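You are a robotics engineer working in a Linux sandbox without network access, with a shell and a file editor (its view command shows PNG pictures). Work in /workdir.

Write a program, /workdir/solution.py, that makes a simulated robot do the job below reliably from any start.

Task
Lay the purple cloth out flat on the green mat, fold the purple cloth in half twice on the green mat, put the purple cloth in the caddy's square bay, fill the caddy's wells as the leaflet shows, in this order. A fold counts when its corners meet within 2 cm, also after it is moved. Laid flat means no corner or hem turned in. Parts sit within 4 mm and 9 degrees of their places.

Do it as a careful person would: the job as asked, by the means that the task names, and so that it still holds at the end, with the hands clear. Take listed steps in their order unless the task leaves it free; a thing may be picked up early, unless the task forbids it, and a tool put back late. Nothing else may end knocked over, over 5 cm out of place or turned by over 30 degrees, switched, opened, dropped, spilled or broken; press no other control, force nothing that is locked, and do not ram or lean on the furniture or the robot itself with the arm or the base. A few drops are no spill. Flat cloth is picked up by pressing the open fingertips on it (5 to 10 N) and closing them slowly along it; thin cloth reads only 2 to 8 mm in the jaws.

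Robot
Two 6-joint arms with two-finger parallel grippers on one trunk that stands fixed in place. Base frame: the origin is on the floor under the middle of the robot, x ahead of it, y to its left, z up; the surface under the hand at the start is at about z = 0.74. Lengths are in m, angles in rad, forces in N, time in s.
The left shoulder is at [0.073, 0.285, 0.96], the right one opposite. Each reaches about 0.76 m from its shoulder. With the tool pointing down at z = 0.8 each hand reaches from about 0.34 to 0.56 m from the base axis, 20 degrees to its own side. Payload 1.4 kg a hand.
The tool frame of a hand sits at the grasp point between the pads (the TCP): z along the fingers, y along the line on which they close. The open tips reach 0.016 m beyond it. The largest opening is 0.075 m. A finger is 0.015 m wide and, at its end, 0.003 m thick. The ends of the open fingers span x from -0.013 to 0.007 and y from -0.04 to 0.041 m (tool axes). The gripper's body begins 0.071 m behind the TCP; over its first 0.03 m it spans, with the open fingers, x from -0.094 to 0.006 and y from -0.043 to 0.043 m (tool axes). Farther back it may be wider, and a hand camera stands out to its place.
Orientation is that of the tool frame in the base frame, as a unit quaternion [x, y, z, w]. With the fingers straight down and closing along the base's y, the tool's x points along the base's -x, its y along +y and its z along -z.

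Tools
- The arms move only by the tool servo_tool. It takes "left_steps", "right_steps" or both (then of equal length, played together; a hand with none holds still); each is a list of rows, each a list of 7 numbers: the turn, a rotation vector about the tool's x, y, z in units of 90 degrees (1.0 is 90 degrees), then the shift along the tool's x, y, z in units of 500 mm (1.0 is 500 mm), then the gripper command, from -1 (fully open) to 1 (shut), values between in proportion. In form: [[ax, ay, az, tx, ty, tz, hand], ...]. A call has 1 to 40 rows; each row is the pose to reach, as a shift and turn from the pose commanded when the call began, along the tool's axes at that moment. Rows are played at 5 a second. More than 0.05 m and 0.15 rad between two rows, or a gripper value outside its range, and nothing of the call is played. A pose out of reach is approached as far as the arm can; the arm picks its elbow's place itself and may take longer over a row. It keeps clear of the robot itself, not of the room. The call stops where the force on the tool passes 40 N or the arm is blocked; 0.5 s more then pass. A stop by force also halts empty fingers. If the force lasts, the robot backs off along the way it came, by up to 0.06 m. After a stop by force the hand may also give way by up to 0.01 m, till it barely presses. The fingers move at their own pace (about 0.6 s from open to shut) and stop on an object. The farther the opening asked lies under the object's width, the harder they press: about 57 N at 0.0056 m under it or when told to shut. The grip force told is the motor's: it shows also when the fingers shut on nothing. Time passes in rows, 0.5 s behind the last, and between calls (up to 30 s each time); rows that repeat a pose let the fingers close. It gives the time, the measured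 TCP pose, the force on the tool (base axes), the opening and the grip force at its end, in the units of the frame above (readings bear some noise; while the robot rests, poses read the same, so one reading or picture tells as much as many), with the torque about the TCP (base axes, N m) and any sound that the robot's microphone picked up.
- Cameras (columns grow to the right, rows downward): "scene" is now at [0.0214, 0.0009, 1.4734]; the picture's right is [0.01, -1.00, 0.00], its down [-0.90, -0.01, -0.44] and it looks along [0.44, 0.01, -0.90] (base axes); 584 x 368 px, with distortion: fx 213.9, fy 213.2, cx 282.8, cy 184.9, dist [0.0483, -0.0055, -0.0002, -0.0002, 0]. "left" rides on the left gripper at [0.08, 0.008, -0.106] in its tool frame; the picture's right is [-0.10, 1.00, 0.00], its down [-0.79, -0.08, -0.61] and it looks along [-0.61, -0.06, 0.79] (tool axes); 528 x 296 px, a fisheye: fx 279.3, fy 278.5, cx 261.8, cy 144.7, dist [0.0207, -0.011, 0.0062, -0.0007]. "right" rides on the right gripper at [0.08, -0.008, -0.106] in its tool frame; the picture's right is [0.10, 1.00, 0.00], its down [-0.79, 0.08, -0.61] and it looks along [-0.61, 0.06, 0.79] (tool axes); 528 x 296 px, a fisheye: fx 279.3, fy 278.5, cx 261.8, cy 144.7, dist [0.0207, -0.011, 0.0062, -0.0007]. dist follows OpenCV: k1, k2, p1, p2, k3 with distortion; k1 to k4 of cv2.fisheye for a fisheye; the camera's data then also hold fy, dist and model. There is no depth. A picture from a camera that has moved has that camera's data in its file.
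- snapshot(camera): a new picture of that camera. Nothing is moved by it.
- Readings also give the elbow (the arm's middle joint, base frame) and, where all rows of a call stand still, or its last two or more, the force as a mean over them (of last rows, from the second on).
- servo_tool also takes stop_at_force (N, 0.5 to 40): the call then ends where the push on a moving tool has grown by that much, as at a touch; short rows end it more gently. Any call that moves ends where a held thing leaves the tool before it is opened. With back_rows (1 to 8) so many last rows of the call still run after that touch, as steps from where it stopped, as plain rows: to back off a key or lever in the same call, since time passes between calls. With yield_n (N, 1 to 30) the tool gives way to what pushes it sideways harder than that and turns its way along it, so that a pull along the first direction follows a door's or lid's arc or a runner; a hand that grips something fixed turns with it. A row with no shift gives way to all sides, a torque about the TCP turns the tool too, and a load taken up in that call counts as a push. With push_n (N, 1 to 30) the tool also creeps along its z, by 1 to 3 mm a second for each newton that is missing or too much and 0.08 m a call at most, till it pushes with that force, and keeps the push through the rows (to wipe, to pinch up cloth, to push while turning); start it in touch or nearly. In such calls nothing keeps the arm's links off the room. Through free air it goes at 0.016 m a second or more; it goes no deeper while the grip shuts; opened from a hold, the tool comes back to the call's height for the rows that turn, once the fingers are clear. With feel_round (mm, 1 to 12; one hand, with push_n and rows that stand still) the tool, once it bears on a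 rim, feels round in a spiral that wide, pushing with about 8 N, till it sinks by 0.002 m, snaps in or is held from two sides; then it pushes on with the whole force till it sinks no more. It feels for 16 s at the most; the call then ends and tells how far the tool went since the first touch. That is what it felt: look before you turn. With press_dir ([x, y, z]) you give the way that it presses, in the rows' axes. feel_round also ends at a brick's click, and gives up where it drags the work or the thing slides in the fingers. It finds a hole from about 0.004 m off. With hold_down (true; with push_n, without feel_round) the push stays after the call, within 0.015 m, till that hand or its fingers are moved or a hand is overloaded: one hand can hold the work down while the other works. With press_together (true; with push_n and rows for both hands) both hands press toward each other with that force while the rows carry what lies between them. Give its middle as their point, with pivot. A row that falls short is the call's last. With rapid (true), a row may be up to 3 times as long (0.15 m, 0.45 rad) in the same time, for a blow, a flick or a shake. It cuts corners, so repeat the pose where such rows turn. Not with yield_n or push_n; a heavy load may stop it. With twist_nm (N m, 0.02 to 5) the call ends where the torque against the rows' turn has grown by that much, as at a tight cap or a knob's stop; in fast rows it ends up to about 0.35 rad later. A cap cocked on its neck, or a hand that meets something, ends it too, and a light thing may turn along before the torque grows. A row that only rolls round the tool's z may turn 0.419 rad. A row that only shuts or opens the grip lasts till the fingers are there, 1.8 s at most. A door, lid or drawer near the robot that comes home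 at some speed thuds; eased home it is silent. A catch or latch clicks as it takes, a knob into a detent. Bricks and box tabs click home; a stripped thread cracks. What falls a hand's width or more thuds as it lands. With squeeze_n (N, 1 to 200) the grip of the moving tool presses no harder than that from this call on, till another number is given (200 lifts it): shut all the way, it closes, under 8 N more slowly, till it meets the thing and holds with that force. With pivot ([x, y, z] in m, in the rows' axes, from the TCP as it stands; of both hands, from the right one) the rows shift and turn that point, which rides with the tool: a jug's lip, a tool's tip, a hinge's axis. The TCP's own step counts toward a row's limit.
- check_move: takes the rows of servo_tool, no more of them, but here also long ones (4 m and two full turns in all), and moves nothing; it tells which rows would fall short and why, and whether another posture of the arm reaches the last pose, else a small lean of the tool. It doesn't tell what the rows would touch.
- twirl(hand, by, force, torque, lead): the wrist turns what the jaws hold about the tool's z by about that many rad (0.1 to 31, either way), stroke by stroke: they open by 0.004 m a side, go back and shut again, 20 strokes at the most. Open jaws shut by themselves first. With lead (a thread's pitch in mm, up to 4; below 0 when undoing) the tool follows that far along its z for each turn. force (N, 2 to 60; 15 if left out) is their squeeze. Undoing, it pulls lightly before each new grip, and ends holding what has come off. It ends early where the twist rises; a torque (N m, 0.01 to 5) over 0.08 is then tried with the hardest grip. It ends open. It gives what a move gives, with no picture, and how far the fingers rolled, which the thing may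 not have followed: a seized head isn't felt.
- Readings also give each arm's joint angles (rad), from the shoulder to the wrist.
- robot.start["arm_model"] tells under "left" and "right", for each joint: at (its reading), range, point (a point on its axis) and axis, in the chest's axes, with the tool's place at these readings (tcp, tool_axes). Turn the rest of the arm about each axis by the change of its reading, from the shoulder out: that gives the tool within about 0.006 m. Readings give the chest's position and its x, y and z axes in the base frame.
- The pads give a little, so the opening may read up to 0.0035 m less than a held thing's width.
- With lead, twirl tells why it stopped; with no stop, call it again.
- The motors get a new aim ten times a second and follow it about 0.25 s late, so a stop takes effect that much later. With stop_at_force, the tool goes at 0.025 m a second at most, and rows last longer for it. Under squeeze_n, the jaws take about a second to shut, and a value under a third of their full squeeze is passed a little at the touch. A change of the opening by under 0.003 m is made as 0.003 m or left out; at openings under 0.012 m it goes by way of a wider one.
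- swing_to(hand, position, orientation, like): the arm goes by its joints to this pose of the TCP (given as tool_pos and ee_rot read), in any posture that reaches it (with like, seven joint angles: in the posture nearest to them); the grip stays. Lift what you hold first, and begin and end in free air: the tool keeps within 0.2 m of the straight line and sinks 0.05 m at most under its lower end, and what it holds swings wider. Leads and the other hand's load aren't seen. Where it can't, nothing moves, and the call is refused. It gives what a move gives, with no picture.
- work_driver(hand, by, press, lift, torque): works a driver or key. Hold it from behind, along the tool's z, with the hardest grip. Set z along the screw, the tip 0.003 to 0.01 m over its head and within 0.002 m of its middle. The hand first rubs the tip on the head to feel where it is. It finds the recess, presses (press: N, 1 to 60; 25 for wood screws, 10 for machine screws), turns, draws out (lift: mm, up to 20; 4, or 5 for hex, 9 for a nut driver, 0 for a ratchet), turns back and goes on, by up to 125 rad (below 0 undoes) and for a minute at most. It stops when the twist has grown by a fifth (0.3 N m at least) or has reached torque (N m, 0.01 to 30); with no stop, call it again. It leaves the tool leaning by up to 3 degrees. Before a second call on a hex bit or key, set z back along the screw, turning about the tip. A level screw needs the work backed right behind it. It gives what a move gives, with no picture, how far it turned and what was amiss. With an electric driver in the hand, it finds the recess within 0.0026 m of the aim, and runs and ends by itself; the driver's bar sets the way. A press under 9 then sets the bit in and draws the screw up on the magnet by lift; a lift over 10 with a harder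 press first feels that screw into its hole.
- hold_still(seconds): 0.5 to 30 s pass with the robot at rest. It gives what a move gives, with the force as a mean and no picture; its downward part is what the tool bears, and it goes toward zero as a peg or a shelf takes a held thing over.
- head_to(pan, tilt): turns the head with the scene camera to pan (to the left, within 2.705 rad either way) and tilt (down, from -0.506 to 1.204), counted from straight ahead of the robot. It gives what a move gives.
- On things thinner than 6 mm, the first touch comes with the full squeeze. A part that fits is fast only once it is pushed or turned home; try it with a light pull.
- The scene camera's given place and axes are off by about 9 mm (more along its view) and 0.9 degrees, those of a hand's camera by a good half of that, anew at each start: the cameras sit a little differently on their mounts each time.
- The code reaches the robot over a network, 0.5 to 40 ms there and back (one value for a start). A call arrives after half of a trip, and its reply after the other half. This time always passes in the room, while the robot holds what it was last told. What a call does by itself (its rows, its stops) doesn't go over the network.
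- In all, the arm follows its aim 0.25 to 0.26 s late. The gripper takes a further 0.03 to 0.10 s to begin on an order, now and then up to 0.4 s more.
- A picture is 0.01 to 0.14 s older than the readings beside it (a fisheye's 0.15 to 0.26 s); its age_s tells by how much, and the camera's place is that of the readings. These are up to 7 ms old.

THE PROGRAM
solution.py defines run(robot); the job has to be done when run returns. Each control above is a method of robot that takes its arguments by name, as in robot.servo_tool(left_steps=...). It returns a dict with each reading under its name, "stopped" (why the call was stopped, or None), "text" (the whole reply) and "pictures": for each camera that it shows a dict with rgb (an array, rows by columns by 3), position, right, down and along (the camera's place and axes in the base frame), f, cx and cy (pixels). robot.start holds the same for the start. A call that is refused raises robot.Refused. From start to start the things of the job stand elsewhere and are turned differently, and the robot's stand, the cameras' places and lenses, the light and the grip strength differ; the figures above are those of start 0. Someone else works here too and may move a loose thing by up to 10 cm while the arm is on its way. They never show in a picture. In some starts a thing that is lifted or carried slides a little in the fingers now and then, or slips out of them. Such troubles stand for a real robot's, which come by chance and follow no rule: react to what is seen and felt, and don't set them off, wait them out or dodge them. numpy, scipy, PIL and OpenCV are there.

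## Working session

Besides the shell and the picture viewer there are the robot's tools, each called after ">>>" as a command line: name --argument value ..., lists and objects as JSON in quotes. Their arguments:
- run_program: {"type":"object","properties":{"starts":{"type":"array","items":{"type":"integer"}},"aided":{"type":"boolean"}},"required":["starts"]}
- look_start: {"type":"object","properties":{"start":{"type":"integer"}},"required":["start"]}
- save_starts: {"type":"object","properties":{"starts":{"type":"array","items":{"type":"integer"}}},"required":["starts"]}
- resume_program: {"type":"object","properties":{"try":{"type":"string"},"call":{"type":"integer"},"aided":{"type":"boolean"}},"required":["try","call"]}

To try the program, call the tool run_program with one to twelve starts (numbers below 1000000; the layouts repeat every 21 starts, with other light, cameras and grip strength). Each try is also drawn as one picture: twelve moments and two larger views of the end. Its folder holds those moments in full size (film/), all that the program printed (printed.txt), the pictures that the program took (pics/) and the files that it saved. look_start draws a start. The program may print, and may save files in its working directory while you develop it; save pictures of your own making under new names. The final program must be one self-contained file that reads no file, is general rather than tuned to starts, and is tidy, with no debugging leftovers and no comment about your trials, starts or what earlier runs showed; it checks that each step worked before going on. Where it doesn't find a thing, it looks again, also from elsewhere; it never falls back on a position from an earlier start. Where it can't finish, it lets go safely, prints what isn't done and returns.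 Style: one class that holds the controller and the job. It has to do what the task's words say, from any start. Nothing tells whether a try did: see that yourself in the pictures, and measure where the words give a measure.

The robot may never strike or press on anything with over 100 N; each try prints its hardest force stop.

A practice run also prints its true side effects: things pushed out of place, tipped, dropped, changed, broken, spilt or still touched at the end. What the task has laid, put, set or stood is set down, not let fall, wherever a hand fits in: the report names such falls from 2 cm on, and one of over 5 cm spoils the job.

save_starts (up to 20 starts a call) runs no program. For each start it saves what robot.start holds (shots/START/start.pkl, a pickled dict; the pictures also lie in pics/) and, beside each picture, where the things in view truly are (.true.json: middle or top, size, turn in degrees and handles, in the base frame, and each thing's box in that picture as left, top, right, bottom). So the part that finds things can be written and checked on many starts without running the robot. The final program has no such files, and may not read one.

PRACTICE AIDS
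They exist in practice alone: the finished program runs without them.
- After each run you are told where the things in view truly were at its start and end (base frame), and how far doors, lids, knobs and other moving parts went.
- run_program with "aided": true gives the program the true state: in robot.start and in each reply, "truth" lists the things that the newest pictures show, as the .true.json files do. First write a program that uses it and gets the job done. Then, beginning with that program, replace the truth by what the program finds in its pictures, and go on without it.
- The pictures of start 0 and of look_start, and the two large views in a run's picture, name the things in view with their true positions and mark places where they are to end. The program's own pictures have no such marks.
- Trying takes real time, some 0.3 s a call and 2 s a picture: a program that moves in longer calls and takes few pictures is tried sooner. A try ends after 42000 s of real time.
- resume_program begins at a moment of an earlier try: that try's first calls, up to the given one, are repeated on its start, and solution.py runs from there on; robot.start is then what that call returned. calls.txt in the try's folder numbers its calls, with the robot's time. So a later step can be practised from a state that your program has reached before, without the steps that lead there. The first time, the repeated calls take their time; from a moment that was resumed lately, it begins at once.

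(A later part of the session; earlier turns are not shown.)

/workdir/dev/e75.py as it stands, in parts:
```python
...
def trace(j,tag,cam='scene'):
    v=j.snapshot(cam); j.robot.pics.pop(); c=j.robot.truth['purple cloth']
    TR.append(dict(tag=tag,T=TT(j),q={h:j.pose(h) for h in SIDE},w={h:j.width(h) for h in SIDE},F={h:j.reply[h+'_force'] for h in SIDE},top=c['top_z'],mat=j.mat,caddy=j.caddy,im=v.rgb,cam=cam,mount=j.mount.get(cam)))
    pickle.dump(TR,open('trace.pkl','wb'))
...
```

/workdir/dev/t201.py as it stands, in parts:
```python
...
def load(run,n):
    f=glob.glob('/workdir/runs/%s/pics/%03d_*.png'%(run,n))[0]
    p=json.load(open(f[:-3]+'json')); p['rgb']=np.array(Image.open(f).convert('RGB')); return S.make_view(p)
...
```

```bash
cd /workdir && cat dev/t130.py; cat dev/e60.py dev/e86.py dev/half.py; ls runs | sed 's/_start.*//' | sort -n | uniq -c | tail -32 | tr '\n' ' '
```

```text
import glob,re,sys,numpy as np
np.set_printoptions(precision=1,suppress=True,linewidth=200)
def load(runs):
    X=[]
    for r in runs:
      for d in sorted(glob.glob('/workdir/runs/%s_*/dbg.txt'%r)):
        t=open(d).read().split('PARTS')[0]; s=int(d.split('start')[1].split('/')[0])
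        k=re.findall(r'w(\S+)\n(?:tow(\d+).*\n)?K c5=(\S+) sur=(\S+) fix=(\S+)',t); m=re.findall(r'^@\d+ A(\S+)/(\S+) B(\S+)/(\S+) D(\S+)/(\S+) M(\d+)',t,re.M)
        f=re.findall(r'^@\d+ A(\S+)/(\S+) B(\S+)/(\S+)$',t,re.M)
        if len(k)==1 and len(m)>1: X.append([int(r),s,s%21,float(k[0][1] or 0),float(k[0][0]),*map(float,k[0][2:4]),*map(float,f[-1]),*map(float,m[0]),*map(float,m[-1])])
    return np.array(X)
if __name__=='__main__':
    X=load(sys.argv[1].split(','))
    if len(sys.argv)>2:
        for x in X[np.argsort(X[:,3])]: print(*x[1:4].astype(int),'|',*x[4:7],'|',*x[7:11].astype(int),'|',*x[11:18].astype(int),'|',*x[18:].astype(int))
    for n,s in (('notow',X[:,3]==0),('tow',X[:,3]>0)):
        Y=X[s]; print(n,len(Y),'f1',Y[:,7:11].mean(0),Y[:,7:11].std(0)); print(' mat',Y[:,11:18].mean(0),Y[:,11:18].std(0)); print(' bay',Y[:,18:].mean(0),Y[:,18:].std(0)); print(' inc',(Y[:,18:]-Y[:,11:18]).mean(0),(Y[:,18:]-Y[:,11:18]).std(0))
hook('plan_towing',after=lambda j,r,h,*a: setattr(j,'pt',h[0]+'%.1f'%r[0][1][2,0]))
hook('stow',after=lambda j,r,*a: D(j.pt))
_g=Packer.grip
def g2(j,o,*a,**k):
    r=_g(j,o,*a,**k); n=traceback.extract_stack()[-2].name
    if n in('scoop_corner','nip_corner') and 0 in o.values(): D(n[0]+'%.1f'%(1e3*j.width(list(o)[0])))
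    return r
Packer.grip=g2
hook('bite',after=lambda j,r,g,*a,**k: D('w'+'/'.join('%.1f'%(1e3*j.width(h)) for h in g)))
def experiment(j):
    if j.reply['t']>1:
        V=nextv(); globals().update(V.get('G',{})); back(j,*V['at']); j.folds=V.get('folds',j.folds); lf=j.lay_flat; j.lay_flat=lambda: (setattr(j,'lay_flat',lf),j.survey_cloth())[1]
    else: begin(j)
    j.pack_cloth(); D("C"+ii(local(TT(j)[2],j.caddy)[:2]-BAY_MIDDLE),j.robot.truth["purple cloth"]["top_z"])
    if FULL: D('PARTS'); mark(j,'parts'); j.fill_wells(); j.survey_cloth()
def _sf(j,r,end):
    import sys; sur=sys._getframe(2).f_locals["surplus"]
    j.e86=end; keep(j,j.last86,'Xk5'); T=1e3*local(TT(j),end)
    D('K c5=%.1f sur=%.1f fix=%.1f tip=%.1f/%.1f'%(1e3*(r/.7+.152),1e3*sur,1e3*r,*(1e3*local(j.pose('left')[0]-MAT_Z*UP,end)[1:])),'B%.0f C%.0f'%(T[1,1],T[2,1]))
hook('shortfall',after=_sf)
_scn=Packer.scene
def scn(j,*a):
    v=_scn(j,*a); Packer.last86=v; return v
Packer.scene=scn
def _so(j,h,o):
    if h=='left' and o==.03 and hasattr(j,'e86'):
        D('K tip=%.1f/%.1f'%(*(1e3*local(j.pose('left')[0]-MAT_Z*UP,j.e86)[1:]),)); del j.e86
hook('slip_out',before=_so)
FULL=False
      8 205      12 206       1 207      12 208       1 209      12 210      12 211      12 212      12 213      12 214      12 215      12 216      12 217      12 218      12 219      12 220      12 221      12 222      12 223      12 224      12 225      12 226       1 227       1 228       1 229      12 230      12 231      12 232      12 233       4 234      12 235      12 236 
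```

```bash
cd /workdir && cat dev/cl.py dev/ca.py | cut -c1-330; python3 dev/t130.py 222,223,224,225,226,230,231,232 v
```

```text
import glob
def M(j,x,y,z=.742): return place([x,y,z],j.mat)
def mm(j,P): return np.round(local(P,j.mat)*1e3).astype(int).tolist()
def rep(j,h,tag=''):
    R=j.pose(h)[1]
    D(tag,h,'tip',mm(j,j.pose(h)[0]),'w %.1f'%(1e3*j.width(h)),'F',j.reply[h+'_force'],'y_z %.2f x_z %.2f'%(R[2,1],R[2,0]),'n',j.robot.n)
def variant(): return eval(open('/workdir/dev/variant.txt').read())
def back(j,run,tag):
    restore(j,f'/workdir/runs/{run}/state_{tag}.pkl')
    for e in pickle.load(open(f'/workdir/runs/{run}/log.pkl','rb')): j.robot.truth.update({t['name']:t for t in e['truth'] or [] if 'cloth' not in t['name'] and t['name'] not in j.robot.truth})
def tc(j,tag):
    c=j.robot.truth['purple cloth']; P=np.round(local(c['own_corners'],true_mat(j))*1e3).astype(int)
    D(tag,P.tolist(),'open',c['lies_open'],'top',c['top_z']); return P
def hook(name,before=None,after=None):
    f=getattr(Packer,name)
    def g(j,*a,**k):
        if before: before(j,*a,**k)
        r=f(j,*a,**k)
        if after: after(j,r,*a,**k)
        return r
    setattr(Packer,name,g)
def who(): return [f.name for f in traceback.extract_stack() if f.name not in('g','<lambda>','who','look','scene','<dictcomp>','<listcomp>')][-1]
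hook('look',after=lambda j,v,h,*a,**k: keep(j,v,who()+' '+h[0]+str(j.robot.n)))
hook('scene',after=lambda j,v,*a,**k: keep(j,v,'scene'+str(j.robot.n)))
def nextv():
    V=variant(); n=int(open('/workdir/dev/count.txt').read()); open('/workdir/dev/count.txt','w').write(str(n+1)); D(V[n%len(V)].get('n',n)); return V[n%len(V)]
def gaps(j,tag):
    c=j.robot.truth['purple cloth']; P=np.round(local(c['own_corners'],true_mat(j))*1e3).astype(int)[:,:2]
    if tag=='f1': D(tag,'A-D',*(P[0]-P[3]),'B-C',*(P[1]-P[2]),'top',c['top_z'])
    else: D(tag,'C',*P[2],'A',*(P[0]-P[2]),'B',*(P[1]-P[2]),'D',*(P[3]-P[2]),'MAX',round(cdist(P,P).max()),'top',c['top_z'])
def TT(j): return mine(j,j.robot.truth['purple cloth']['own_corners'])
def gaps(j,tag=''):
    P=np.round(local(TT(j),j.mat)*1e3).astype(int)[:,:2]; f=lambda v:'%d/%d'%tuple(v)
    D(tag+('A%s B%s'%(f(P[0]-P[3]),f(P[1]-P[2])) if j.folds==1 else 'A%s B%s D%s M%d'%(f(P[0]-P[2]),f(P[1]-P[2]),f(P[3]-P[2]),round(cdist(P,P).max()))))
def _sc(j,s):
    keep(j,s.view,'Xc%d'%j.folds); n=j.robot.n; pickle.dump(state(j),open(f'state_{n}.pkl','wb')); z=cloth_box(s,j.mat[2])[1]; c=j.robot.truth['purple cloth']; T=TT(j)
    if c['lies_open']>.6: D('@%d'%n,'open',c['lies_open'],'s%.0f'%(1e3*np.linalg.norm(T-np.roll(T,1,0),axis=1).min())+('' if j.lies_flat(s) else ' NOTFLAT'))
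    elif j.folds: gaps(j,'@%d '%n+('' if j.looks_folded(s) else 'ODD%s%.2f '%(ii(z),s.area/z.prod())))
hook('survey_cloth',after=_sc)

def begin(j):
    j.park(); j.find_mat(); true_mat(j); TC(j)
    for h in SIDE: j.calibrate(h); j.park(h)
    j.survey_table(); j.sheet=j.best_place([.15,.15],j.sheet_strains)
def bayshot(j):
    h='right'; j.rise(h); j.swing({h:j.viewpoint(h,place([.02,.061,.76],j.caddy),.3)},{h:FULL_OPENING}); keep(j,j.look(h),'XBay')
    D('C'+ii(local(TT(j)[2],j.caddy)[:2]-BAY_MIDDLE),'top',j.robot.truth['purple cloth']['top_z'])
def _t0(j,*a): j.snapshot('left'); j.T0=TT(j)
def _t1(j,r,h,raised,end,shift):
    T=TT(j); a=local(j.T0,end); b=local(T,r); D('tow%.0f'%(1e3*np.linalg.norm(shift))+ii(local(at_height(r,0),end)[:2])+'%.0fdeg'%np.degrees(r[2]-end[2]))
hook('tow_strip',before=_t0,after=_t1)
610 1 0 | 6.5 153.4 7.1 | 2 14 1 9 | 9 4 11 11 -3 -2 19 | 0 4 10 5 -8 -2 19
615 6 0 | 7.7 152.0 3.3 | -1 14 -3 6 | -3 11 4 5 -6 -2 13 | -5 15 6 4 -4 4 16
627 18 0 | 6.1 158.1 9.1 | 0 17 -3 11 | 11 9 -3 8 -2 4 14 | -3 12 -4 9 -5 6 12
621 12 0 | 6.8 160.1 13.6 | -4 20 -9 16 | -3 5 -6 18 -3 9 19 | -7 3 -6 17 2 7 18
631 1 0 | 6.4 157.8 8.2 | 1 15 1 10 | 9 7 2 10 -3 1 13 | 2 5 5 10 -3 0 13
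642 12 0 | 6.5 154.1 6.4 | 1 12 -3 9 | 4 5 -3 6 -3 1 8 | -4 10 -4 6 -2 1 11
641 11 0 | 6.3 150.3 6.1 | 2 12 -2 9 | 1 4 -2 9 0 0 9 | -13 -2 -3 9 -11 -3 15
636 6 0 | 6.6 160.1 7.5 | 1 15 -2 11 | 4 8 -1 10 8 5 10 | 0 18 -1 13 6 10 18
652 1 0 | 7.7 153.0 4.8 | 2 12 3 6 | 6 11 3 6 -5 -2 17 | -4 18 4 10 -6 7 18
657 6 0 | 6.2 153.0 3.1 | 3 10 -2 7 | 6 8 -2 5 -3 -1 13 | 1 12 0 6 2 1 12
648 18 0 | 6.2 159.3 13.6 | -1 20 -1 16 | 3 4 -1 16 0 4 16 | -8 2 -3 17 -5 5 17
650 20 0 | 5.0 152.5 2.2 | 0 9 -4 6 | 2 -4 -2 6 3 -9 16 | -4 -2 -3 8 -2 -15 23
643 13 0 | 5.3 160.0 7.2 | -3 16 -2 9 | 1 5 2 10 4 3 10 | -3 8 1 8 2 -1 10
673 1 0 | 6.8 149.6 3.5 | 1 13 0 6 | 1 6 3 7 -2 0 9 | -2 14 4 10 2 6 14
671 20 0 | 7.5 155.3 4.9 | -2 12 0 7 | -3 -1 0 7 -3 -7 14 | -3 -6 2 1 0 -11 12
662 11 0 | 4.2 164.3 7.3 | -7 14 -2 10 | -7 1 -1 8 -3 -6 14 | -13 -5 2 6 -8 -11 20
694 1 0 | 6.3 154.4 8.6 | -4 16 -2 12 | 2 7 -1 9 5 4 9 | -9 14 -2 10 0 7 17
683 11 0 | 4.6 156.5 4.7 | -5 11 -3 8 | 6 7 -3 2 -1 -12 20 | 1 6 -1 0 -2 -14 20
684 12 0 | 4.9 155.0 3.2 | -1 13 -3 8 | -2 0 -2 7 -4 -11 18 | -6 6 -2 4 -12 -9 16
692 20 0 | 5.9 159.5 9.3 | -1 16 -3 13 | 4 11 -3 10 6 6 12 | -1 10 -3 5 3 0 11
678 6 0 | 6.6 153.0 1.5 | -3 11 -2 6 | 4 8 -2 6 -1 -2 11 | -2 18 -1 12 -2 7 18
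699 6 0 | 7.8 156.0 2.8 | -4 13 -3 7 | -2 6 -4 7 -1 -6 13 | -2 9 -1 7 2 -5 15
705 12 0 | 6.5 155.0 4.7 | -1 14 -2 8 | 2 15 -2 8 -8 0 18 | -4 16 -1 3 -8 5 16
706 13 0 | 7.3 159.5 5.8 | -2 14 1 8 | 6 8 5 5 6 0 10 | 2 16 4 11 5 6 16
709 16 40 | 6.3 156.7 7.6 | -3 15 0 10 | 2 9 0 9 6 10 12 | -4 9 -2 7 5 9 10
625 16 40 | 6.1 153.1 7.9 | 1 17 1 11 | 0 3 11 11 -3 3 16 | -6 5 11 13 -4 4 19
669 18 40 | 8.2 153.8 4.5 | 2 11 -4 6 | 7 11 -4 3 -3 -4 18 | 2 15 -3 -1 -1 5 17
704 11 40 | 6.5 150.2 7.0 | 0 15 -2 10 | 5 7 -1 8 1 8 9 | -6 0 -1 6 -5 -2 9
620 11 40 | 6.4 157.7 4.3 | -2 12 -2 7 | 2 5 -1 3 0 -5 10 | -4 14 -1 9 -1 -2 16
646 16 40 | 7.0 161.1 6.8 | -2 15 -3 9 | 4 3 3 -2 3 -6 9 | 6 5 4 -8 10 -10 16
651 0 55 | 6.2 153.4 4.4 | -2 12 -3 6 | -1 10 -1 9 2 5 10 | -4 17 0 10 3 10 17
693 0 55 | 5.6 155.8 4.7 | -4 12 -1 6 | -3 4 -2 5 6 -4 12 | -3 15 -1 10 7 4 15
609 0 80 | 4.7 155.2 6.5 | -1 15 0 9 | 1 -2 5 4 6 -6 10 | 1 5 6 4 9 -13 20
630 0 80 | 7.0 155.7 9.4 | -3 15 -2 11 | -2 12 2 12 -1 10 12 | -9 15 2 14 3 13 17
672 0 90 | 6.4 157.1 8.7 | -1 17 2 10 | 2 12 7 10 0 9 12 | -3 16 6 13 4 13 16
687 15 130 | 7.6 154.4 6.9 | -18 12 -4 8 | -11 1 -5 10 1 5 13 | -12 4 0 11 3 3 15
633 3 135 | 6.4 150.0 7.7 | -10 15 1 11 | -2 4 -1 12 7 10 12 | -6 -2 0 10 0 -1 13
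717 3 140 | 7.0 155.0 7.2 | 0 15 3 10 | 6 4 2 11 2 8 11 | -3 11 1 10 -6 3 11
721 7 145 | 6.8 150.3 1.4 | -3 10 -7 3 | 0 21 -4 6 -2 7 21 | -4 26 -4 12 -2 13 26
718 4 145 | 4.7 155.2 4.2 | 4 10 1 8 | 6 2 1 4 2 -8 12 | -2 -1 1 7 -3 -12 19
675 3 145 | 7.5 151.0 4.7 | 9 15 2 7 | 12 3 1 8 10 3 12 | 1 -2 2 10 0 -3 13
655 4 145 | 7.3 156.6 5.7 | -9 13 0 8 | -8 1 -1 9 -2 3 11 | -9 9 -2 9 -2 5 13
613 4 145 | 7.5 150.7 1.6 | 5 9 2 3 | 3 5 3 5 -3 -3 10 | -9 1 2 7 -14 -14 26
661 10 145 | 6.7 151.9 0.5 | 8 8 -1 4 | 9 15 0 5 -3 1 18 | 2 19 0 6 -3 3 19
695 2 145 | 7.9 152.6 7.6 | 2 14 -2 9 | 5 2 -3 9 -8 -6 16 | -4 -7 -2 4 -13 -19 25
666 15 145 | 6.2 156.0 2.4 | 4 7 -3 4 | 8 8 -2 -1 -1 -12 22 | 3 11 -4 -7 -14 -16 32
689 17 145 | 7.0 159.8 6.7 | -7 17 -3 10 | -2 5 -2 8 7 3 10 | -4 12 -1 13 5 11 13
728 14 145 | 6.8 148.2 6.0 | 4 14 -4 7 | 11 6 -6 7 7 8 17 | 0 -1 -6 10 -5 -2 13
700 7 150 | 5.8 156.7 4.0 | 5 13 -2 6 | 12 7 -1 5 7 -5 14 | 9 3 -1 0 6 -10 13
680 8 150 | 7.4 151.4 5.7 | 4 12 -6 7 | 10 9 -6 6 7 5 16 | -3 10 -7 8 -3 3 11
676 4 150 | 7.1 159.7 6.8 | 2 13 -3 9 | 6 15 -4 9 4 13 16 | -1 20 -5 11 -2 19 20
698 5 150 | 6.6 150.6 6.4 | 7 12 2 10 | 5 5 1 10 2 5 10 | -2 -4 4 5 -4 -6 14
716 2 150 | 5.0 157.2 7.1 | -1 17 0 10 | 2 6 4 9 9 3 10 | 3 5 6 4 11 -3 11
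635 5 150 | 8.1 152.9 6.0 | 2 14 1 9 | 5 9 12 12 -8 3 22 | -4 3 10 6 -11 -2 22
653 2 150 | 5.2 154.8 3.3 | 1 10 -3 6 | 10 8 -1 2 8 -3 13 | 9 11 -2 1 6 -3 15
658 7 150 | 6.4 150.9 4.5 | 1 12 -2 7 | 4 9 1 8 1 5 10 | -2 10 0 5 -4 -2 12
708 15 150 | 8.7 159.0 4.7 | 0 11 -4 6 | 1 1 -4 6 4 -3 12 | -15 -12 -5 1 -14 -20 24
724 10 150 | 6.4 152.8 9.3 | 2 17 -1 10 | 9 7 -2 11 12 10 16 | -5 1 -4 12 -4 5 13
722 8 150 | 6.8 155.1 5.2 | 10 14 -2 8 | 11 10 4 7 3 11 15 | 1 21 -1 13 -6 18 21
611 2 150 | 7.6 149.0 2.3 | 0 11 -4 3 | 8 9 -1 5 1 2 12 | -1 15 -3 9 -1 6 15
731 17 150 | 7.2 155.9 9.2 | 1 16 -1 8 | 9 10 -2 8 3 7 13 | -7 3 -5 7 -9 -1 9
616 7 155 | 6.8 153.7 6.4 | 1 17 -5 7 | 4 11 6 11 -3 6 13 | -4 12 1 8 -3 3 13
619 10 155 | 6.3 157.7 3.4 | -1 9 -4 5 | 3 8 -5 4 6 -6 15 | 4 15 -1 7 11 -1 17
623 14 155 | 4.5 157.1 4.0 | 2 11 -1 7 | 9 12 -1 5 5 -1 15 | 3 10 -4 1 5 -2 12
729 15 155 | 8.5 164.1 6.4 | 2 11 -8 5 | 3 -4 -5 -1 -3 -11 11 | -3 -1 -5 -3 -8 -14 16
719 5 155 | 6.8 150.5 7.8 | 5 18 3 8 | 8 10 3 12 3 12 13 | -2 1 0 11 -6 -1 13
644 14 155 | 9.1 154.8 3.6 | -3 11 1 7 | 7 9 0 7 10 4 11 | 5 17 -1 10 8 7 18
723 9 160 | 6.2 148.8 2.9 | 9 12 -1 7 | 10 3 -1 9 8 5 13 | 2 1 -1 11 3 2 11
733 19 165 | 6.7 153.5 8.8 | -3 16 3 12 | -4 11 6 16 8 18 20 | -10 8 4 12 0 12 15
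660 9 170 | 7.5 153.1 0.7 | 10 7 0 3 | 11 4 5 6 3 2 12 | 7 14 3 9 1 5 16
691 19 170 | 6.8 159.3 12.1 | -2 23 3 14 | 1 15 4 14 6 18 19 | 1 20 8 14 7 17 20
notow 24 f1 [-1.1 13.9 -1.9  9.1] [2.5 2.7 2.2 2.8]
 mat [ 2.5  6.  -0.3  8.2 -0.8 -1.  13.5] [4.3 4.1 3.5 3.4 4.  5.3 3.6]
 bay [-3.6  8.4  0.1  8.  -2.2  0.  15.7] [4.  7.2 3.7 4.2 4.8 7.2 3.3]
 inc [-6.2  2.3  0.5 -0.2 -1.5  1.   2.2] [3.7 4.7 1.5 3.3 4.  4.4 3.5]
tow 47 f1 [ 0.6 13.2 -1.3  7.7] [5.2 3.1 2.7 2.5]
 mat [ 4.2  7.1  0.3  7.4  2.8  3.  13.5] [5.2 4.7 4.  3.8 4.6 7.  3.4]
 bay [-2.   8.1 -0.   7.3 -0.9  0.7 16.2] [5.1 8.1 4.  5.1 6.6 9.4 4.8]
 inc [-6.2  0.9 -0.3 -0.1 -3.6 -2.2  2.7] [4.4 6.1 2.  3.5 5.6 6.3 4.4]
```

```bash
cd /workdir && grep -l "lag.npy" dev/*.py; ls -lt dev/*.py | awk '{print $8,$9}' | sed -n 1,75p | tr '\n' ' '; ls runs/231_start7* | head -20; for f in $(grep -l "lag.npy" dev/t1[23]*.py); do echo "## $f"; cat $f | cut -c1-260; done
```

```text
dev/devtools.py
dev/t105.py
dev/t145.py
dev/t27.py
dev/t28.py
dev/t40.py
dev/t81.py
dev/t83.py
dev/t84.py
dev/t90.py
dev/t91.py
20:16 dev/t202.py 20:14 dev/t201.py 20:13 dev/t200.py 20:09 dev/gaps236.py 18:27 dev/e95.py 18:27 dev/e94.py 18:27 dev/t155.py 18:27 dev/devtools.py 18:26 dev/t157.py 18:24 dev/t156.py 18:21 dev/t154.py 18:03 dev/e93.py 18:00 dev/t153.py 17:32 dev/t152.py 17:32 dev/t151.py 17:31 dev/t150.py 16:56 dev/t145.py 16:55 dev/t144.py 16:43 dev/t143.py 16:43 dev/e92.py 16:42 dev/t142.py 16:09 dev/e91.py 16:07 dev/t141.py 16:07 dev/t139.py 15:54 dev/t140.py 15:53 dev/t138.py 15:53 dev/t137.py 15:51 dev/t136.py 15:50 dev/t135.py 15:24 dev/t134.py 14:58 dev/e90.py 14:48 dev/t133.py 14:46 dev/t132.py 14:22 dev/t131.py 13:57 dev/e86.py 13:51 dev/t130.py 11:57 dev/t122.py 11:29 dev/t121.py 11:29 dev/e88.py 11:25 dev/t120.py 11:06 dev/e87.py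 10:52 dev/t119.py 10:52 dev/t118.py 10:51 dev/t117.py 10:50 dev/t116.py 10:38 dev/t115.py 10:16 dev/t114.py 10:13 dev/t113.py 10:09 dev/t112.py 09:57 dev/t111.py 09:56 dev/t110.py 09:54 dev/t109.py 09:33 dev/e85.py 09:33 dev/t108.py 09:32 dev/t107.py 09:30 dev/t102.py 09:09 dev/e84.py 09:07 dev/t106.py 08:38 dev/e83.py 08:25 dev/e82.py 08:24 dev/t105.py 08:13 dev/e81.py 08:12 dev/t104.py 08:01 dev/t103.py 08:00 dev/t101.py 07:44 dev/e80.py 07:43 dev/t100.py 07:17 dev/e76.py 07:15 dev/t99.py 07:15 dev/t98.py 07:03 dev/e75.py 06:48 dev/t97.py 06:34 dev/e72.py 06:05 dev/t96.py 06:05 dev/e74.py runs/231_start700:
calls.txt
dbg.txt
film.png
lag.npy
log.pkl
printed.txt
solution.py
state_129.pkl
state_170.pkl
state_194.pkl
state_43.pkl
state_79.pkl
state_98.pkl
state_end.pkl

runs/231_start704:
calls.txt
dbg.txt
film.png
```

```bash
cd /workdir && for f in dev/t145.py dev/t144.py dev/t142.py dev/e92.py dev/t105.py; do echo "## $f"; cat $f | cut -c1-240 | head -32; done; cat runs/231_start700/dbg.txt; cat dev/pa.py | cut -c1-200 | head -20
```

```text
## dev/t145.py
import sys,glob,pickle,cv2,numpy as np,re
exec(''.join(open(f).read() for f in sorted(glob.glob('/workdir/src/p[01]*.py'))))
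O=[]
for d in sorted(sum((glob.glob('/workdir/runs/%s_*'%p) for p in sys.argv[1].split(',')),[])):
  L=pickle.load(open(d+'/log.pkl','rb')); I=[i for i,e in enumerate(L) if e.get('tag','').startswith('left_behind')]
  if len(I)!=1: continue
  a,b=L[I[0]-1],L[I[0]]; P,Q=[1e3*local([x for x in e['truth'] if x['name']=='purple cloth'][0]['own_corners'],e['mat']) for e in(a,b)]
  t=open(d+'/dbg.txt').read(); w=re.findall(r'w(\S+)\n(?:tow.*\n)?K c5=(\S+)',t); s=int(d.split('start')[1])
  lag=np.load(d+'/lag.npy'); l=lag[lag[:,0]>0]; p=a['tool'][0]; k=[i for i in range(len(l)) if 6<=l[i,1]<=12 and l[i,-1]<.78 and l[i-1,1]==1 and np.linalg.norm(l[i,-3:-1]-p[:2])<.07 and l[i-1,16]>3]
  if not k or not w: continue
  k=k[0]; Rm=about_z(a['mat'][2]); mv=1e3*(l[k,-3:]-l[k-1,-3:])@Rm
  O.append([int(d.split('/')[-1][:3]),s,s%21,float(w[0][0]),float(w[0][1]),Q[1,1]-P[1,1],Q[2,1]-P[2,1],1e3*distance('left',p),np.degrees(bearing('left',p)-a['mat'][2]),P[0,1]-P[3,1],*mv,*(l[k-1,14:17]@Rm),*(l[k,14:17]@Rm)])
O=np.array(O); N='run s L w c5 dB dC dist bear Ay mx my mz F0x F0y F0z F1x F1y F1z'.split(); print(len(O),N)
for o in O[np.argsort(O[:,5])][:22]: print(*['%.0f'%v if i!=3 else v for i,v in enumerate(o)])
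print(*['%s %.1f±%.1f r%.2f|'%(n,O[:,i].mean(),O[:,i].std(),np.corrcoef(O[:,i],O[:,5])[0,1]) for i,n in enumerate(N) if i>2])
for a,b in ((300,390),(390,420),(420,440),(440,470),(470,530)):
    s=(O[:,7]>a)&(O[:,7]<=b); print(a,b,s.sum(),*['%s %.1f±%.1f'%(N[i],O[s,i].mean(),O[s,i].std()) for i in (11,5,3,4)])
print(np.polyfit(O[:,7],O[:,11],1))
## dev/t144.py
import pickle,numpy as np,sys
np.set_printoptions(precision=3,suppress=True,linewidth=200)
R=[r for r in pickle.load(open('stow.pkl','rb')) if r['w']>7]
for r in R:
    if r['run']<220:
        for k in '01': r['mx'+k]+=.028*(r['tow']-110); r['my'+k]+=.036*(r['tow']-110)
    r['new']=r['run']>=225
g=lambda k:np.array([r[k] for r in R],float); print(len(R))
for K in (['tow','dist','sur','ws','c5','new'],['tow','dist','sur']):
  X=np.c_[np.ones(len(R)),np.array([g(k)-g(k).mean() for k in K]).T]; print(K,[round(g(k).mean(),1) for k in K])
  for t in 'mx0 mx1 my0 my1 ADx0 ADx1 Bx0 sum0 sum1 yaw1 x1 y1'.split():
    b=np.linalg.lstsq(X,g(t),rcond=None)[0]; e=(g(t)-X@b).std(); se=e*np.sqrt(np.diag(np.linalg.inv(X.T@X))); print(t,'%.1f sd %.1f->%.1f'%(b[0],g(t).std(),e),*['%s %.3f(%.1f)'%x for x in zip(K,b[1:],(b/se)[1:])])
## dev/t142.py
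import pickle,numpy as np,sys
from scipy.optimize import minimize
np.set_printoptions(precision=1,suppress=True,linewidth=200)
R=[r for r in pickle.load(open('stow.pkl','rb')) if r['w']>7]; g=lambda k:np.array([r[k] for r in R],float); print(len(R))
f=g('fBy'); W=np.maximum(g('M0'),g('M1'))
for a,b in ((0,4),(5,6),(7,8),(9,10),(11,17)):
    s=(f>=a)&(f<=b); print(a,b,s.sum(),*['%s %.1f±%.1f'%(k,g(k)[s].mean(),g(k)[s].std()) for k in 'M0 M1 By0 ADy0 my0 my1 ADx0 mx0'.split()],(W[s]>20).sum())
N='Bx By ADx ADy mx my'.split(); Z=np.array([g(n+k) for k in '01' for n in N]).T
def back(c):
    B,d,m=c[:,0:2],c[:,2:4],c[:,4:6]; P=np.stack([m+B/2+d/2,B,m+B/2-d/2,0*B],1); return np.linalg.norm(P[:,:,None]-P[:,None],axis=-1).max((1,2))
rng=np.random.default_rng(0)
for name,s in (('all',f>-9),('tow',g('tow')>100),('near',(g('tow')<100)&(g('dist')<500)),('far',(g('tow')<100)&(g('dist')>500))):
    Y=Z[s].copy(); old=g('run')[s]<220; mv=g('tow')[s]-110
    Y[:,[4,10]]+=(old*.028*mv)[:,None]; Y[:,[5,11]]+=(old*.036*mv)[:,None]
    S=rng.multivariate_normal(Y.mean(0),np.cov(Y.T),30000)
    def p(u):
        d=np.array([u[0],u[1],u[2],-u[1],u[3],u[4]]); a=np.maximum(back(S[:,:6]+d),back(S[:,6:]+d)); return 100*np.mean(1/(1+np.exp(-(a-20)*3)))
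    o=minimize(p,np.zeros(5),method='Powell',options=dict(xtol=.1,ftol=1e-3)); print(name,s.sum(),'fBy %.1f'%f[s].mean(),Y.mean(0),Y.std(0),'%.1f -> %.1f'%(p(np.zeros(5)),o.fun),'Bx By ADx mx my',o.x)
## dev/e92.py
def bayc(j,t):
    j.snapshot('scene'); T=1e3*(local(TT(j),j.caddy)-[*BAY_MIDDLE,MAT_Z]); H=1e3*(local(j.pose('right')[0],j.caddy)-[*BAY_MIDDLE,MAT_Z])
    j.__dict__.setdefault('trace',[]).append(np.r_[T,[H]]); np.save('trace.npy',j.trace)
_carry=Packer.carry
def carry(j,routes,step=.02):
    if sys._getframe(1).f_code.co_name!='stow' or 'right' not in routes: return _carry(j,routes,step)
    r=routes['right']; y=np.array([local(p[0],j.caddy)[1]-BAY_MIDDLE[1] for p in r]); bayc(j,0)
    cuts=[0,2]+[int(np.abs(y-a).argmin()) for a in (.2,.13,.05,0)]+[len(r)]; cuts[2]=max(cuts[2],3)
    for a,b in zip(cuts,cuts[1:]): _carry(j,{'right':r[a:b]},step); bayc(j,0)
Packer.carry=carry
hook('bite',before=lambda j,*a: j.folds==2 and (setattr(j,'trace',[]),bayc(j,0)))
hook('slip_out',after=lambda j,r,h,o: o==STOW_OPENING and bayc(j,0))
## dev/t105.py
from lay import *
import re
for d in sorted(sum([glob.glob('/workdir/runs/'+p) for p in sys.argv[1].split(',')],[])):
    t=open(d+'/dbg.txt').read(); m=re.findall(r'^@(\d+) A\S+ B\S+\nw([\d.]+)\n(?:.*\n)??@(\d+) (.*)',t,re.M)
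    if not m: continue
    n0,w,n,rest=m[0]; st=pickle.load(open(d+'/state_%s.pkl'%n,'rb')); L=np.load(d+'/lag.npy'); L=L[L[:,0]==1]; E=st['errors']['left']; f=st['mat'][2]; out=[]; done=False
    for r in L:
        ja=r[8:14]
        if 'off' not in globals():
            e=load(d)[3]['reply']; q0=inverse('left',(np.array(e['left_tool_pos']),Rotation.from_quat(e['left_ee_rot']).as_matrix()))[0]; off=q0-np.delete(e['left_joint angles'],2)
        p,ax=true_pose('left',ja+off,E); tip=p+ax@TIP; y=ax[:,1]*np.sign(ax[:,1]@towards(f+np.pi/2))
        if tip[2]<.752 and abs(y@towards(f+np.pi/2))>.9 and local(tip,st['mat'])[1]<0: out.append('%d:%.2f z%.0f F%.0f'%(r[1],y[2],1e3*tip[2]-741,r[16]))
    sys.stdout.write('%s w%s %s | %s\n'%(d[-3:],w,rest.split()[-1],' '.join(out[-3:-1])))
cad(-3 1 7)
n6.5
s3.1
@79 open 1.0 s294
w4.1
@98 open 1.0 s290
w7.1/3.4
@129 A5/13 B-2/6
w5.8
tow150(-10 -153)4deg
K c5=156.7 sur=4.0 fix=3.3 tip=-46.4/55.9 B1 C-3
K tip=-28.4/25.5
@170 A12/7 B-1/5 D7/-5 M14
w9.5
r-0.4
@194 A9/3 B-1/0 D6/-10 M13
C(-68 80) 0.785
MARK end 194 t 306
def TP(j,p): 
    t=j.robot.truth[p.name]; return at_height(mine(j,t['centre']),t['foot_top_z'][0]),t['tilt']
def TC(j):
    c=j.robot.truth["caddy's square bay"]
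    if not hasattr(j,'c0'): j.c0=c['yaw']
    f=np.r_[mine(j,c['top'])[:2],j.mat[2]+np.radians(c['yaw']-j.c0)]; return np.r_[place([0,-.061,0],f)[:2],f[2]]
def TW(j,p): return place(at_height(WELLS[p.well],WELL_Z),TC(j))
def ii(v): return '(%s)'%' '.join('%.0f'%(1e3*x) for x in v)
hook('spot_part',after=lambda j,r,p,*a: D('\n#'+p.name[:5],'' if r else 'NOTFOUND'))
hook('measure_caddy',after=lambda j,r: D('cad'+ii(j.caddy-TC(j))))
hook('grasp_part',after=lambda j,r,p,t,a,*x: D('l%.1f h%.0f'%(np.arccos(-a[2,2]),1e3*(j.pose('right')[0][2]-.74))))
def _lu(j,r,p,g): D('n1()')
hook('line_up',after=_lu)
_last={}
def _sv(j,v):
    keep(j,v,'XS')
    for q in PARTS:
        if q not in j.seated:
            P,t=TP(j,q); P[2]=.74; f=j.poses[q]
            if np.linalg.norm(P-_last.get(q,P))>.004: D('MOVED',q.name[:5],ii((P-_last[q])[:2]),t)
```

```bash
cd /workdir && ls runs/*/trace.npy | sed 's/_start.*//' | uniq -c; cat > dev/t203.py <<'E'
import glob,numpy as np
np.set_printoptions(precision=0,suppress=True,linewidth=200)
for f in sorted(glob.glob('/workdir/runs/*/trace.npy')):
    T=np.load(f); 
    m=(T[:,0]+T[:,3]-T[:,1]-T[:,2])/2
    print(f.split('/')[-2],int(f.split('start')[1][:3])%21,'my',m[:,1],'mx',m[:,0],'handy',T[:,4,1])
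E
python3 dev/t203.py; cat dev/t139.py dev/t140.py | cut -c1-260 | head -50
```

```text
     12 runs/230
230_start671 20 my [ -8. -10. -10. -11.  -9.  -8.  -6. -10.  -9.] mx [-3. -5. -3. -4. -4. -5. -4. -3. -3.] handy [519. 550. 500. 226. 184. 104.  26. -51. -67.]
230_start672 0 my [ 5.  4.  3.  4.  7.  9. 11.  8.  8.] mx [-2. -4. -5. -4. -4. -2. -2. -3. -3.] handy [409. 440. 395. 236. 171.  74.  43. -53. -64.]
230_start673 1 my [-0. -0. -1.  0.  2.  5.  7.  4.  5.] mx [-2. -2. -3. -3. -3. -3. -3. -2. -2.] handy [512. 538. 495. 221. 181. 101.  24. -53. -63.]
230_start675 3 my [ -1.  -2.  -2.   0.   2.   1. -10.  -7.  -7.] mx [10.  6.  7.  6.  5.  3. -1. -1. -1.] handy [292. 326. 288. 213. 163.  69.  21. -52. -66.]
230_start676 4 my [ 9. 10. 11. 10. 11. 18. 11. 14. 14.] mx [ 7.  3.  1. -4. -5.  0. -3.  0.  1.] handy [293. 332. 284. 210. 158.  68.  19. -52. -69.]
230_start678 6 my [0. 1. 2. 2. 4. 7. 9. 7. 6.] mx [ 2.  1.  0. -1. -1.  1. -1. -1. -1.] handy [518. 545. 501. 225. 183. 105.  25. -52. -65.]
230_start680 8 my [ 4.  5.  6.  7. 10.  9.  2.  3.  3.] mx [11.  6.  6.  5.  2.  4. -0.  1.  1.] handy [285. 325. 280. 233. 157.  67.  19. -50. -66.]
230_start683 11 my [-3. -5. -4. -5. -5. -1. -1. -5. -4.] mx [ 4.  1.  3.  2.  0. -0.  3. -1. -0.] handy [519. 550. 500. 226. 183. 105.  26. -47. -54.]
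230_start684 12 my [-9. -8. -8. -6. -5. -3.  0. -4. -3.] mx [-2. -3. -2. -4. -5. -6. -7. -7. -8.] handy [517. 547. 497. 223. 184. 102.  26. -53. -63.]
230_start687 15 my [-2. -4. -4. -5. -4.  1. -4. -2. -2.] mx [-2. -5. -6. -5. -5. -6. -8. -4. -4.] handy [296. 325. 282. 232. 159.  69.  18. -51. -67.]
230_start689 17 my [ 0. -1.  0. -1.  1.  7.  1.  5.  5.] mx [ 3.  1. -1. -1. -2. -2. -5.  0.  1.] handy [291. 333. 286. 208. 159.  68.  20. -50. -67.]
230_start691 19 my [ 9.  7.  7.  7. 11. 12. 12.  6. 11.] mx [ 2.  0. -1. -1. -1.  0. -1.  3. -0.] handy [301. 327. 292. 221. 144.  70.  23. -39. -51.]
import sys,glob,pickle,cv2,numpy as np,re
exec(''.join(open(f).read() for f in sorted(glob.glob('/workdir/src/p[012]*.py'))))
np.set_printoptions(precision=2,suppress=True,linewidth=200)
R=[]
for r in sys.argv[1].split(','):
 for d in sorted(glob.glob('/workdir/runs/%s_*'%r)):
  try: L=pickle.load(open(d+'/log.pkl','rb'))
  except Exception: continue
  E=[e for e in L if e.get('tag')=='Xc2']
  if len(E)<2: continue
  t=open(d+'/dbg.txt').read().split('PARTS')[0]; s=int(d.split('start')[1]); w=float(re.findall(r'^w(\S+)$',t,re.M)[-1].split('/')[0]); pt=re.findall(r'^r(-?\d\.\d)$',t,re.M)
  cad=E[1]['caddy']; bay=np.r_[place(at_height(BAY_MIDDLE,0),cad)[:2],cad[2]]; row=dict(run=int(r),s=s,L=s%21,w=w,lean=float(pt[-1]) if pt else 0,dist=distance('right',bay))
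  for k,e in zip('01',E):
    v=make_view(e['pic']); v.pose=e['pose']; sh=cloth_shape(v,e['mat'],np.arange(-.36,.36,.002),np.arange(-.72,.4,.002),.758); f,z,c=cloth_box(sh,bay[2]); c=local(c,bay)
    P=1e3*local([x for x in e['truth'] if x['name']=='purple cloth'][0]['own_corners'],bay); row['P'+k]=P
    row['x'+k],row['y'+k]=1e3*local(at_height(f,0),bay)[:2]; row['yaw'+k]=np.degrees(f[2]-bay[2]); row['sx'+k],row['sy'+k]=1e3*z; row['e'+k]=np.degrees(heading(c[3]-c[0]))
    row['top'+k]=1e3*[x for x in e['truth'] if x['name']=='purple cloth'][0]['top_z']-740
    A,B,C,Dd=P[:,:2]
    for n,q in (('B',B-C),('AD',A-Dd),('m',(A+Dd-B-C)/2)): row[n+'x'+k],row[n+'y'+k]=q
  for n in 'Bx By ADx ADy mx my yaw'.split(): row['i'+n]=row[n+'1']-row[n+'0']
  k=re.findall(r'w(\S+)\n(?:tow(\d+).*\n)?K c5=(\S+) sur=(\S+) fix=(\S+)',t)
  if len(k)!=1: continue
  row.update(ws=float(k[0][0]),tow=float(k[0][1] or 0),c5=float(k[0][2]),sur=float(k[0][3]),myaw=np.degrees(e['mat'][2]))
  Cw=place(row['P0'][2]/1e3,bay); row.update(dl=1e3*distance('left',Cw),bl=np.degrees(bearing('left',Cw)-bay[2]),br=np.degrees(bearing('right',bay)-bay[2])); row['dist']*=1e3
  f=re.findall(r'^@\d+ A(\S+)/(\S+) B(\S+)/(\S+)$',t,re.M)[-1]; row.update(zip(('fAx','fAy','fBx','fBy'),map(float,f)))
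  for k in '01': row['sum'+k]=row['By'+k]+row['ADy'+k]; row['M'+k]=cdist(row['P'+k][:,:2],row['P'+k][:,:2]).max()
  R.append(row)
pickle.dump(R,open('stow.pkl','wb'))
import pickle,numpy as np
R=[r for r in pickle.load(open('stow.pkl','rb')) if r['w']>7]; g=lambda k:np.array([r[k] for r in R]); print(len(R))
K='w lean dist x0 y0 yaw0 e0 sx0 sy0 top0 Bx0 By0 ADx0 ADy0 mx0 my0 x1 y1 yaw1 iyaw e1 sx1 sy1 top1 imx imy iADy'.split()
print(' '.join('%s %.1f±%.1f'%(k,g(k).mean(),g(k).std()) for k in K))
for t in 'imx imy iADx iADy iBy yaw1 x1'.split():
    print(t,'%.1f'%g(t).std(),':',*['%s %.2f'%(k,c) for c,k in sorted([(np.corrcoef(g(t),g(k))[0,1],k) for k in K if k!=t],key=lambda a:-abs(a[0]))[:8]])
for L in range(21):
    s=g('L')==L
    if s.any(): print(L,s.sum(),*['%s %.0f'%(k,g(k)[s].mean()) for k in('x0','y0','yaw0')],'d%.2f'%g('dist')[s].mean(),*['%s %s'%(k,np.round(g(k)[s]).astype(int)) for k in('yaw1','imx','imy')])
```

```bash
cd /workdir && cat > dev/t203.py <<'E'
import glob,sys,numpy as np
np.set_printoptions(precision=0,suppress=True,linewidth=200)
ii=lambda a:' '.join('%3d'%round(x) for x in a)
for f in sorted(glob.glob('/workdir/runs/%s_*/trace.npy'%sys.argv[1])):
    T=np.load(f)[:,[2,1,0,3,4]]
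    print(f.split('/')[-2][-3:],int(f.split('start')[1][:3])%21,' (C B A D)')
    for k in map(int,sys.argv[2].split(',')):
        print('   ',k,'hand',ii(T[k,4]),'| dist',ii(np.linalg.norm(T[k,:4]-T[k,4],axis=1)),'| y',ii(T[k,:4,1]),'| x',ii(T[k,:4,0]),'| z',ii(T[k,:4,2]))
E
python3 dev/t203.py 230 2,3,6,7,8; grep -n "def towing_track" -A22 src/p*.py
```

```text
671 20  (C B A D)
    2 hand -134 500  27 | dist 140 145 140 133 | y 602 609 600 591 | x -228 -229 -231 -231 | z   5  13  16  24
    3 hand   3 226  42 | dist 140 142 137 130 | y 334 339 330 323 | x -79 -79 -83 -82 | z   5  13  16  24
    6 hand  -5  26  79 | dist 144 144 137 127 | y 132 136 129 126 | x -67 -66 -71 -70 | z   4   8  18  37
    7 hand  -4 -51  30 | dist 145 143 138 132 | y  80  80  73  67 | x -62 -61 -65 -63 | z   9  17  20  28
    8 hand -29 -67  61 | dist 158 156 150 143 | y  79  80  73  68 | x -62 -60 -65 -62 | z   9  16  19  27
672 0  (C B A D)
    2 hand -29 395  24 | dist 135 142 145 141 | y 481 495 494 489 | x -130 -129 -134 -135 | z   3   9  14  23
    3 hand   0 236  37 | dist 135 142 144 140 | y 336 349 348 344 | x -84 -81 -86 -87 | z   3   9  14  23
    6 hand  -3  43  80 | dist 139 146 150 143 | y 134 149 153 152 | x -74 -67 -73 -70 | z   2   2   5  16
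    7 hand  -2 -53  29 | dist 137 144 151 145 | y  60  73  76  73 | x -76 -71 -79 -73 | z   7  14  19  26
    8 hand -14 -64  63 | dist 150 157 161 155 | y  60  73  76  73 | x -76 -71 -79 -73 | z   7  14  19  26
673 1  (C B A D)
    2 hand -105 495  27 | dist 133 138 138 133 | y 594 602 600 594 | x -191 -191 -194 -193 | z   4   9  14  21
    3 hand   0 221  46 | dist 133 137 137 132 | y 325 332 332 326 | x -73 -71 -74 -76 | z   4   9  14  21
    6 hand  -7  24  78 | dist 135 140 142 135 | y 123 131 134 135 | x -64 -61 -66 -66 | z   6   6  10  28
    7 hand  -5 -53  30 | dist 135 141 145 137 | y  66  76  78  72 | x -64 -60 -66 -62 | z   7  13  18  25
    8 hand -12 -63  66 | dist 151 156 160 150 | y  66  76  79  72 | x -64 -60 -66 -63 | z   7  13  18  25
675 3  (C B A D)
    2 hand -137 288  26 | dist 138 144 134 134 | y 377 387 381 380 | x -240 -240 -232 -234 | z   4  13  17  24
    3 hand -77 213  46 | dist 138 141 131 131 | y 263 272 268 267 | x -198 -201 -193 -195 | z   4  13  17  24
    6 hand   9  21  72 | dist 132 138 127 129 | y  98 109  95  93 | x -91 -93 -90 -96 | z  34  43  45  51
    7 hand   5 -52  31 | dist 140 146 137 138 | y  56  66  54  55 | x -81 -79 -80 -81 | z   7  18  20  27
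    8 hand -16 -66  61 | dist 149 154 143 142 | y  57  67  55  55 | x -81 -79 -80 -81 | z   7  18  20  27
676 4  (C B A D)
    2 hand -113 284  27 | dist 129 139 139 138 | y 362 371 379 375 | x -213 -219 -214 -216 | z   3  11  13  25
    3 hand -55 210  48 | dist 130 138 139 137 | y 251 258 266 263 | x -170 -179 -178 -179 | z   2  10  13  24
    6 hand   7  19  77 | dist 127 136 139 137 | y 100 109 116 115 | x -81 -89 -86 -89 | z  33  41  43  54
    7 hand   4 -52  28 | dist 132 145 150 148 | y  52  64  73  71 | x -76 -82 -78 -80 | z   7  13  16  28
    8 hand -21 -69  57 | dist 143 152 158 155 | y  53  64  73  72 | x -76 -82 -78 -79 | z   7  13  16  28
678 6  (C B A D)
    2 hand -137 501  27 | dist 131 136 137 130 | y 594 598 602 592 | x -227 -231 -228 -229 | z   3   9  14  20
    3 hand   4 225  44 | dist 132 138 138 130 | y 318 326 329 319 | x -79 -83 -82 -82 | z   3   9  14  20
    6 hand  -4  25  80 | dist 134 142 145 135 | y 118 128 134 130 | x -67 -69 -67 -70 | z   6   6   8  26
    7 hand  -5 -52  29 | dist 133 144 149 140 | y  64  76  82  72 | x -68 -70 -70 -71 | z   7  13  17  24
    8 hand -11 -65  68 | dist 153 162 166 155 | y  64  76  82  71 | x -68 -70 -70 -71 | z   7  13  17  24
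680 8  (C B A D)
    2 hand -128 280  27 | dist 133 142 139 135 | y 370 376 383 376 | x -223 -231 -220 -222 | z   3  12  15  20
    3 hand -90 233  35 | dist 133 142 138 134 | y 298 303 312 304 | x -202 -212 -202 -203 | z   3  12  15  20
    6 hand  10  19  75 | dist 129 137 134 130 | y 101 106 110 102 | x -80 -90 -83 -87 | z  32  40  44  49
    7 hand   4 -50  33 | dist 134 143 142 136 | y  56  64  67  59 | x -75 -82 -76 -78 | z   7  14  19  25
    8 hand -12 -66  64 | dist 149 156 154 147 | y  56  64  66  59 | x -75 -82 -77 -78 | z   7  14  19  24
683 11  (C B A D)
    2 hand -137 500  27 | dist 140 144 145 128 | y 607 612 618 593 | x -224 -226 -221 -225 | z   3  12  15  15
    3 hand   3 226  42 | dist 145 147 148 131 | y 342 347 352 326 | x -73 -76 -69 -76 | z   3  12  15  15
    6 hand  -3  26  79 | dist 148 150 151 130 | y 140 145 150 133 | x -59 -59 -54 -59 | z   2   8   8  30
    7 hand  -1 -47  31 | dist 143 142 146 127 | y  84  84  90  68 | x -53 -54 -52 -56 | z   7  15  22  24
    8 hand -24 -54  60 | dist 151 149 152 133 | y  84  84  90  70 | x -53 -54 -52 -55 | z   7  14  20  24
684 12  (C B A D)
    2 hand -134 497  27 | dist 132 139 134 124 | y 599 607 601 589 | x -215 -217 -218 -218 | z   3  11  15  23
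    3 hand   4 223  46 | dist 132 138 134 124 | y 331 340 335 324 | x -58 -60 -63 -64 | z   3  11  15  22
    6 hand  -6  26  78 | dist 136 140 138 126 | y 128 136 136 129 | x -54 -54 -58 -64 | z   2   7  13  33
    7 hand  -8 -53  29 | dist 135 139 142 129 | y  73  78  80  64 | x -52 -53 -57 -63 | z   7  13  19  25
    8 hand -12 -63  69 | dist 155 157 158 145 | y  73  78  80  65 | x -52 -53 -57 -64 | z   7  13  19  25
687 15  (C B A D)
    2 hand -79 282  24 | dist 134 144 145 137 | y 360 369 359 363 | x -186 -193 -201 -189 | z   3  11  14  23
    3 hand -38 232  31 | dist 135 145 146 136 | y 292 300 289 294 | x -156 -164 -171 -159 | z   3  11  14  23
    6 hand   5  18  72 | dist 132 140 141 130 | y 112 122 113 113 | x -79 -83 -96 -82 | z  30  36  42  49
    7 hand  -1 -51  28 | dist 137 144 145 137 | y  61  71  65  65 | x -77 -77 -88 -74 | z   7  18  32  29
    8 hand -23 -67  59 | dist 148 154 150 144 | y  60  71  65  64 | x -77 -77 -88 -74 | z   7  18  31  28
689 17  (C B A D)
    2 hand -101 286  28 | dist 135 142 142 133 | y 369 379 376 374 | x -204 -206 -210 -202 | z   3   9  14  21
    3 hand -44 208  44 | dist 135 142 141 132 | y 253 261 256 257 | x -165 -171 -173 -164 | z   3   9  14  21
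    6 hand   4  20  73 | dist 129 136 138 130 | y  93 104  99 100 | x -94 -98 -106 -97 | z  34  41  46  52
    7 hand   4 -50  32 | dist 137 145 146 140 | y  49  63  61  60 | x -88 -87 -91 -83 | z   7  17  33  33
    8 hand -17 -67  62 | dist 144 152 148 143 | y  46  59  58  57 | x -88 -88 -91 -83 | z   7  18  33  33
691 19  (C B A D)
    2 hand -14 292  25 | dist 139 147 149 147 | y 395 410 410 409 | x -103 -100 -104 -102 | z   3  10  16  25
    3 hand  -5 221  35 | dist 139 147 149 145 | y 325 340 340 339 | x -92 -89 -92 -89 | z   3  11  16  26
    6 hand  -1  23  72 | dist 136 146 148 144 | y 123 137 140 145 | x -68 -61 -68 -62 | z   8   4   9  24
    7 hand   1 -39  32 | dist 137 137 141 140 | y  82  89  90  92 | x -58 -48 -53 -46 | z   7  31  43  47
    8 hand -25 -51  70 | dist 134 142 146 139 | y  63  77  82  80 | x -59 -51 -58 -51 | z   7  13  19  31
src/p1_geo.py:66:def towing_track(start, trailing, end, oversteer):
src/p1_geo.py-67-    """Stations (x, y, heading of the tail) for towing the folded cloth down the y axis so that it arrives straight."""
src/p1_geo.py-68-    head, track = at_height(start, 0), []
src/p1_geo.py-69-    tail = head + TOWED_LENGTH * towards(trailing)
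src/p1_geo.py-70-    for y in np.linspace(start[1], end[1], 16)[1:]:
src/p1_geo.py-71-        most = 0.8 * abs(head[1] - y)
src/p1_geo.py-72-        head = np.array([np.clip(end[0] - oversteer * (tail[0] - end[0]), head[0] - most, head[0] + most), y, 0])
src/p1_geo.py-73-        tail = head + TOWED_LENGTH * unit(tail - head)
src/p1_geo.py-74-        track.append((head[0], y, heading(tail - head)))
src/p1_geo.py-75-    return track
src/p1_geo.py-76-
src/p1_geo.py-77-
src/p1_geo.py-78-def tool_axes(facing, lean=0.0, roll=0.0):
src/p1_geo.py-79-    """Fingers down, rolled about the vertical, then leaning their tips towards `facing`."""
src/p1_geo.py-80-    return about_z(facing) @ about_y(-lean) @ about_z(roll) @ DOWN
src/p1_geo.py-81-
src/p1_geo.py-82-
src/p1_geo.py-83-def jaw_axes(closing, tilt=0.0, lean=0.0, flipped=False):
src/p1_geo.py-84-    """Fingers down and closing along the heading `closing`, their tips tilted that way and leaning across it."""
src/p1_geo.py-85-    return about_z(closing - np.pi / 2) @ about_x(tilt) @ about_y(-lean) @ about_z(np.pi * flipped) @ DOWN
src/p1_geo.py-86-
src/p1_geo.py-87-
src/p1_geo.py-88-def holding_pose(foot, height, facing, lean):
```

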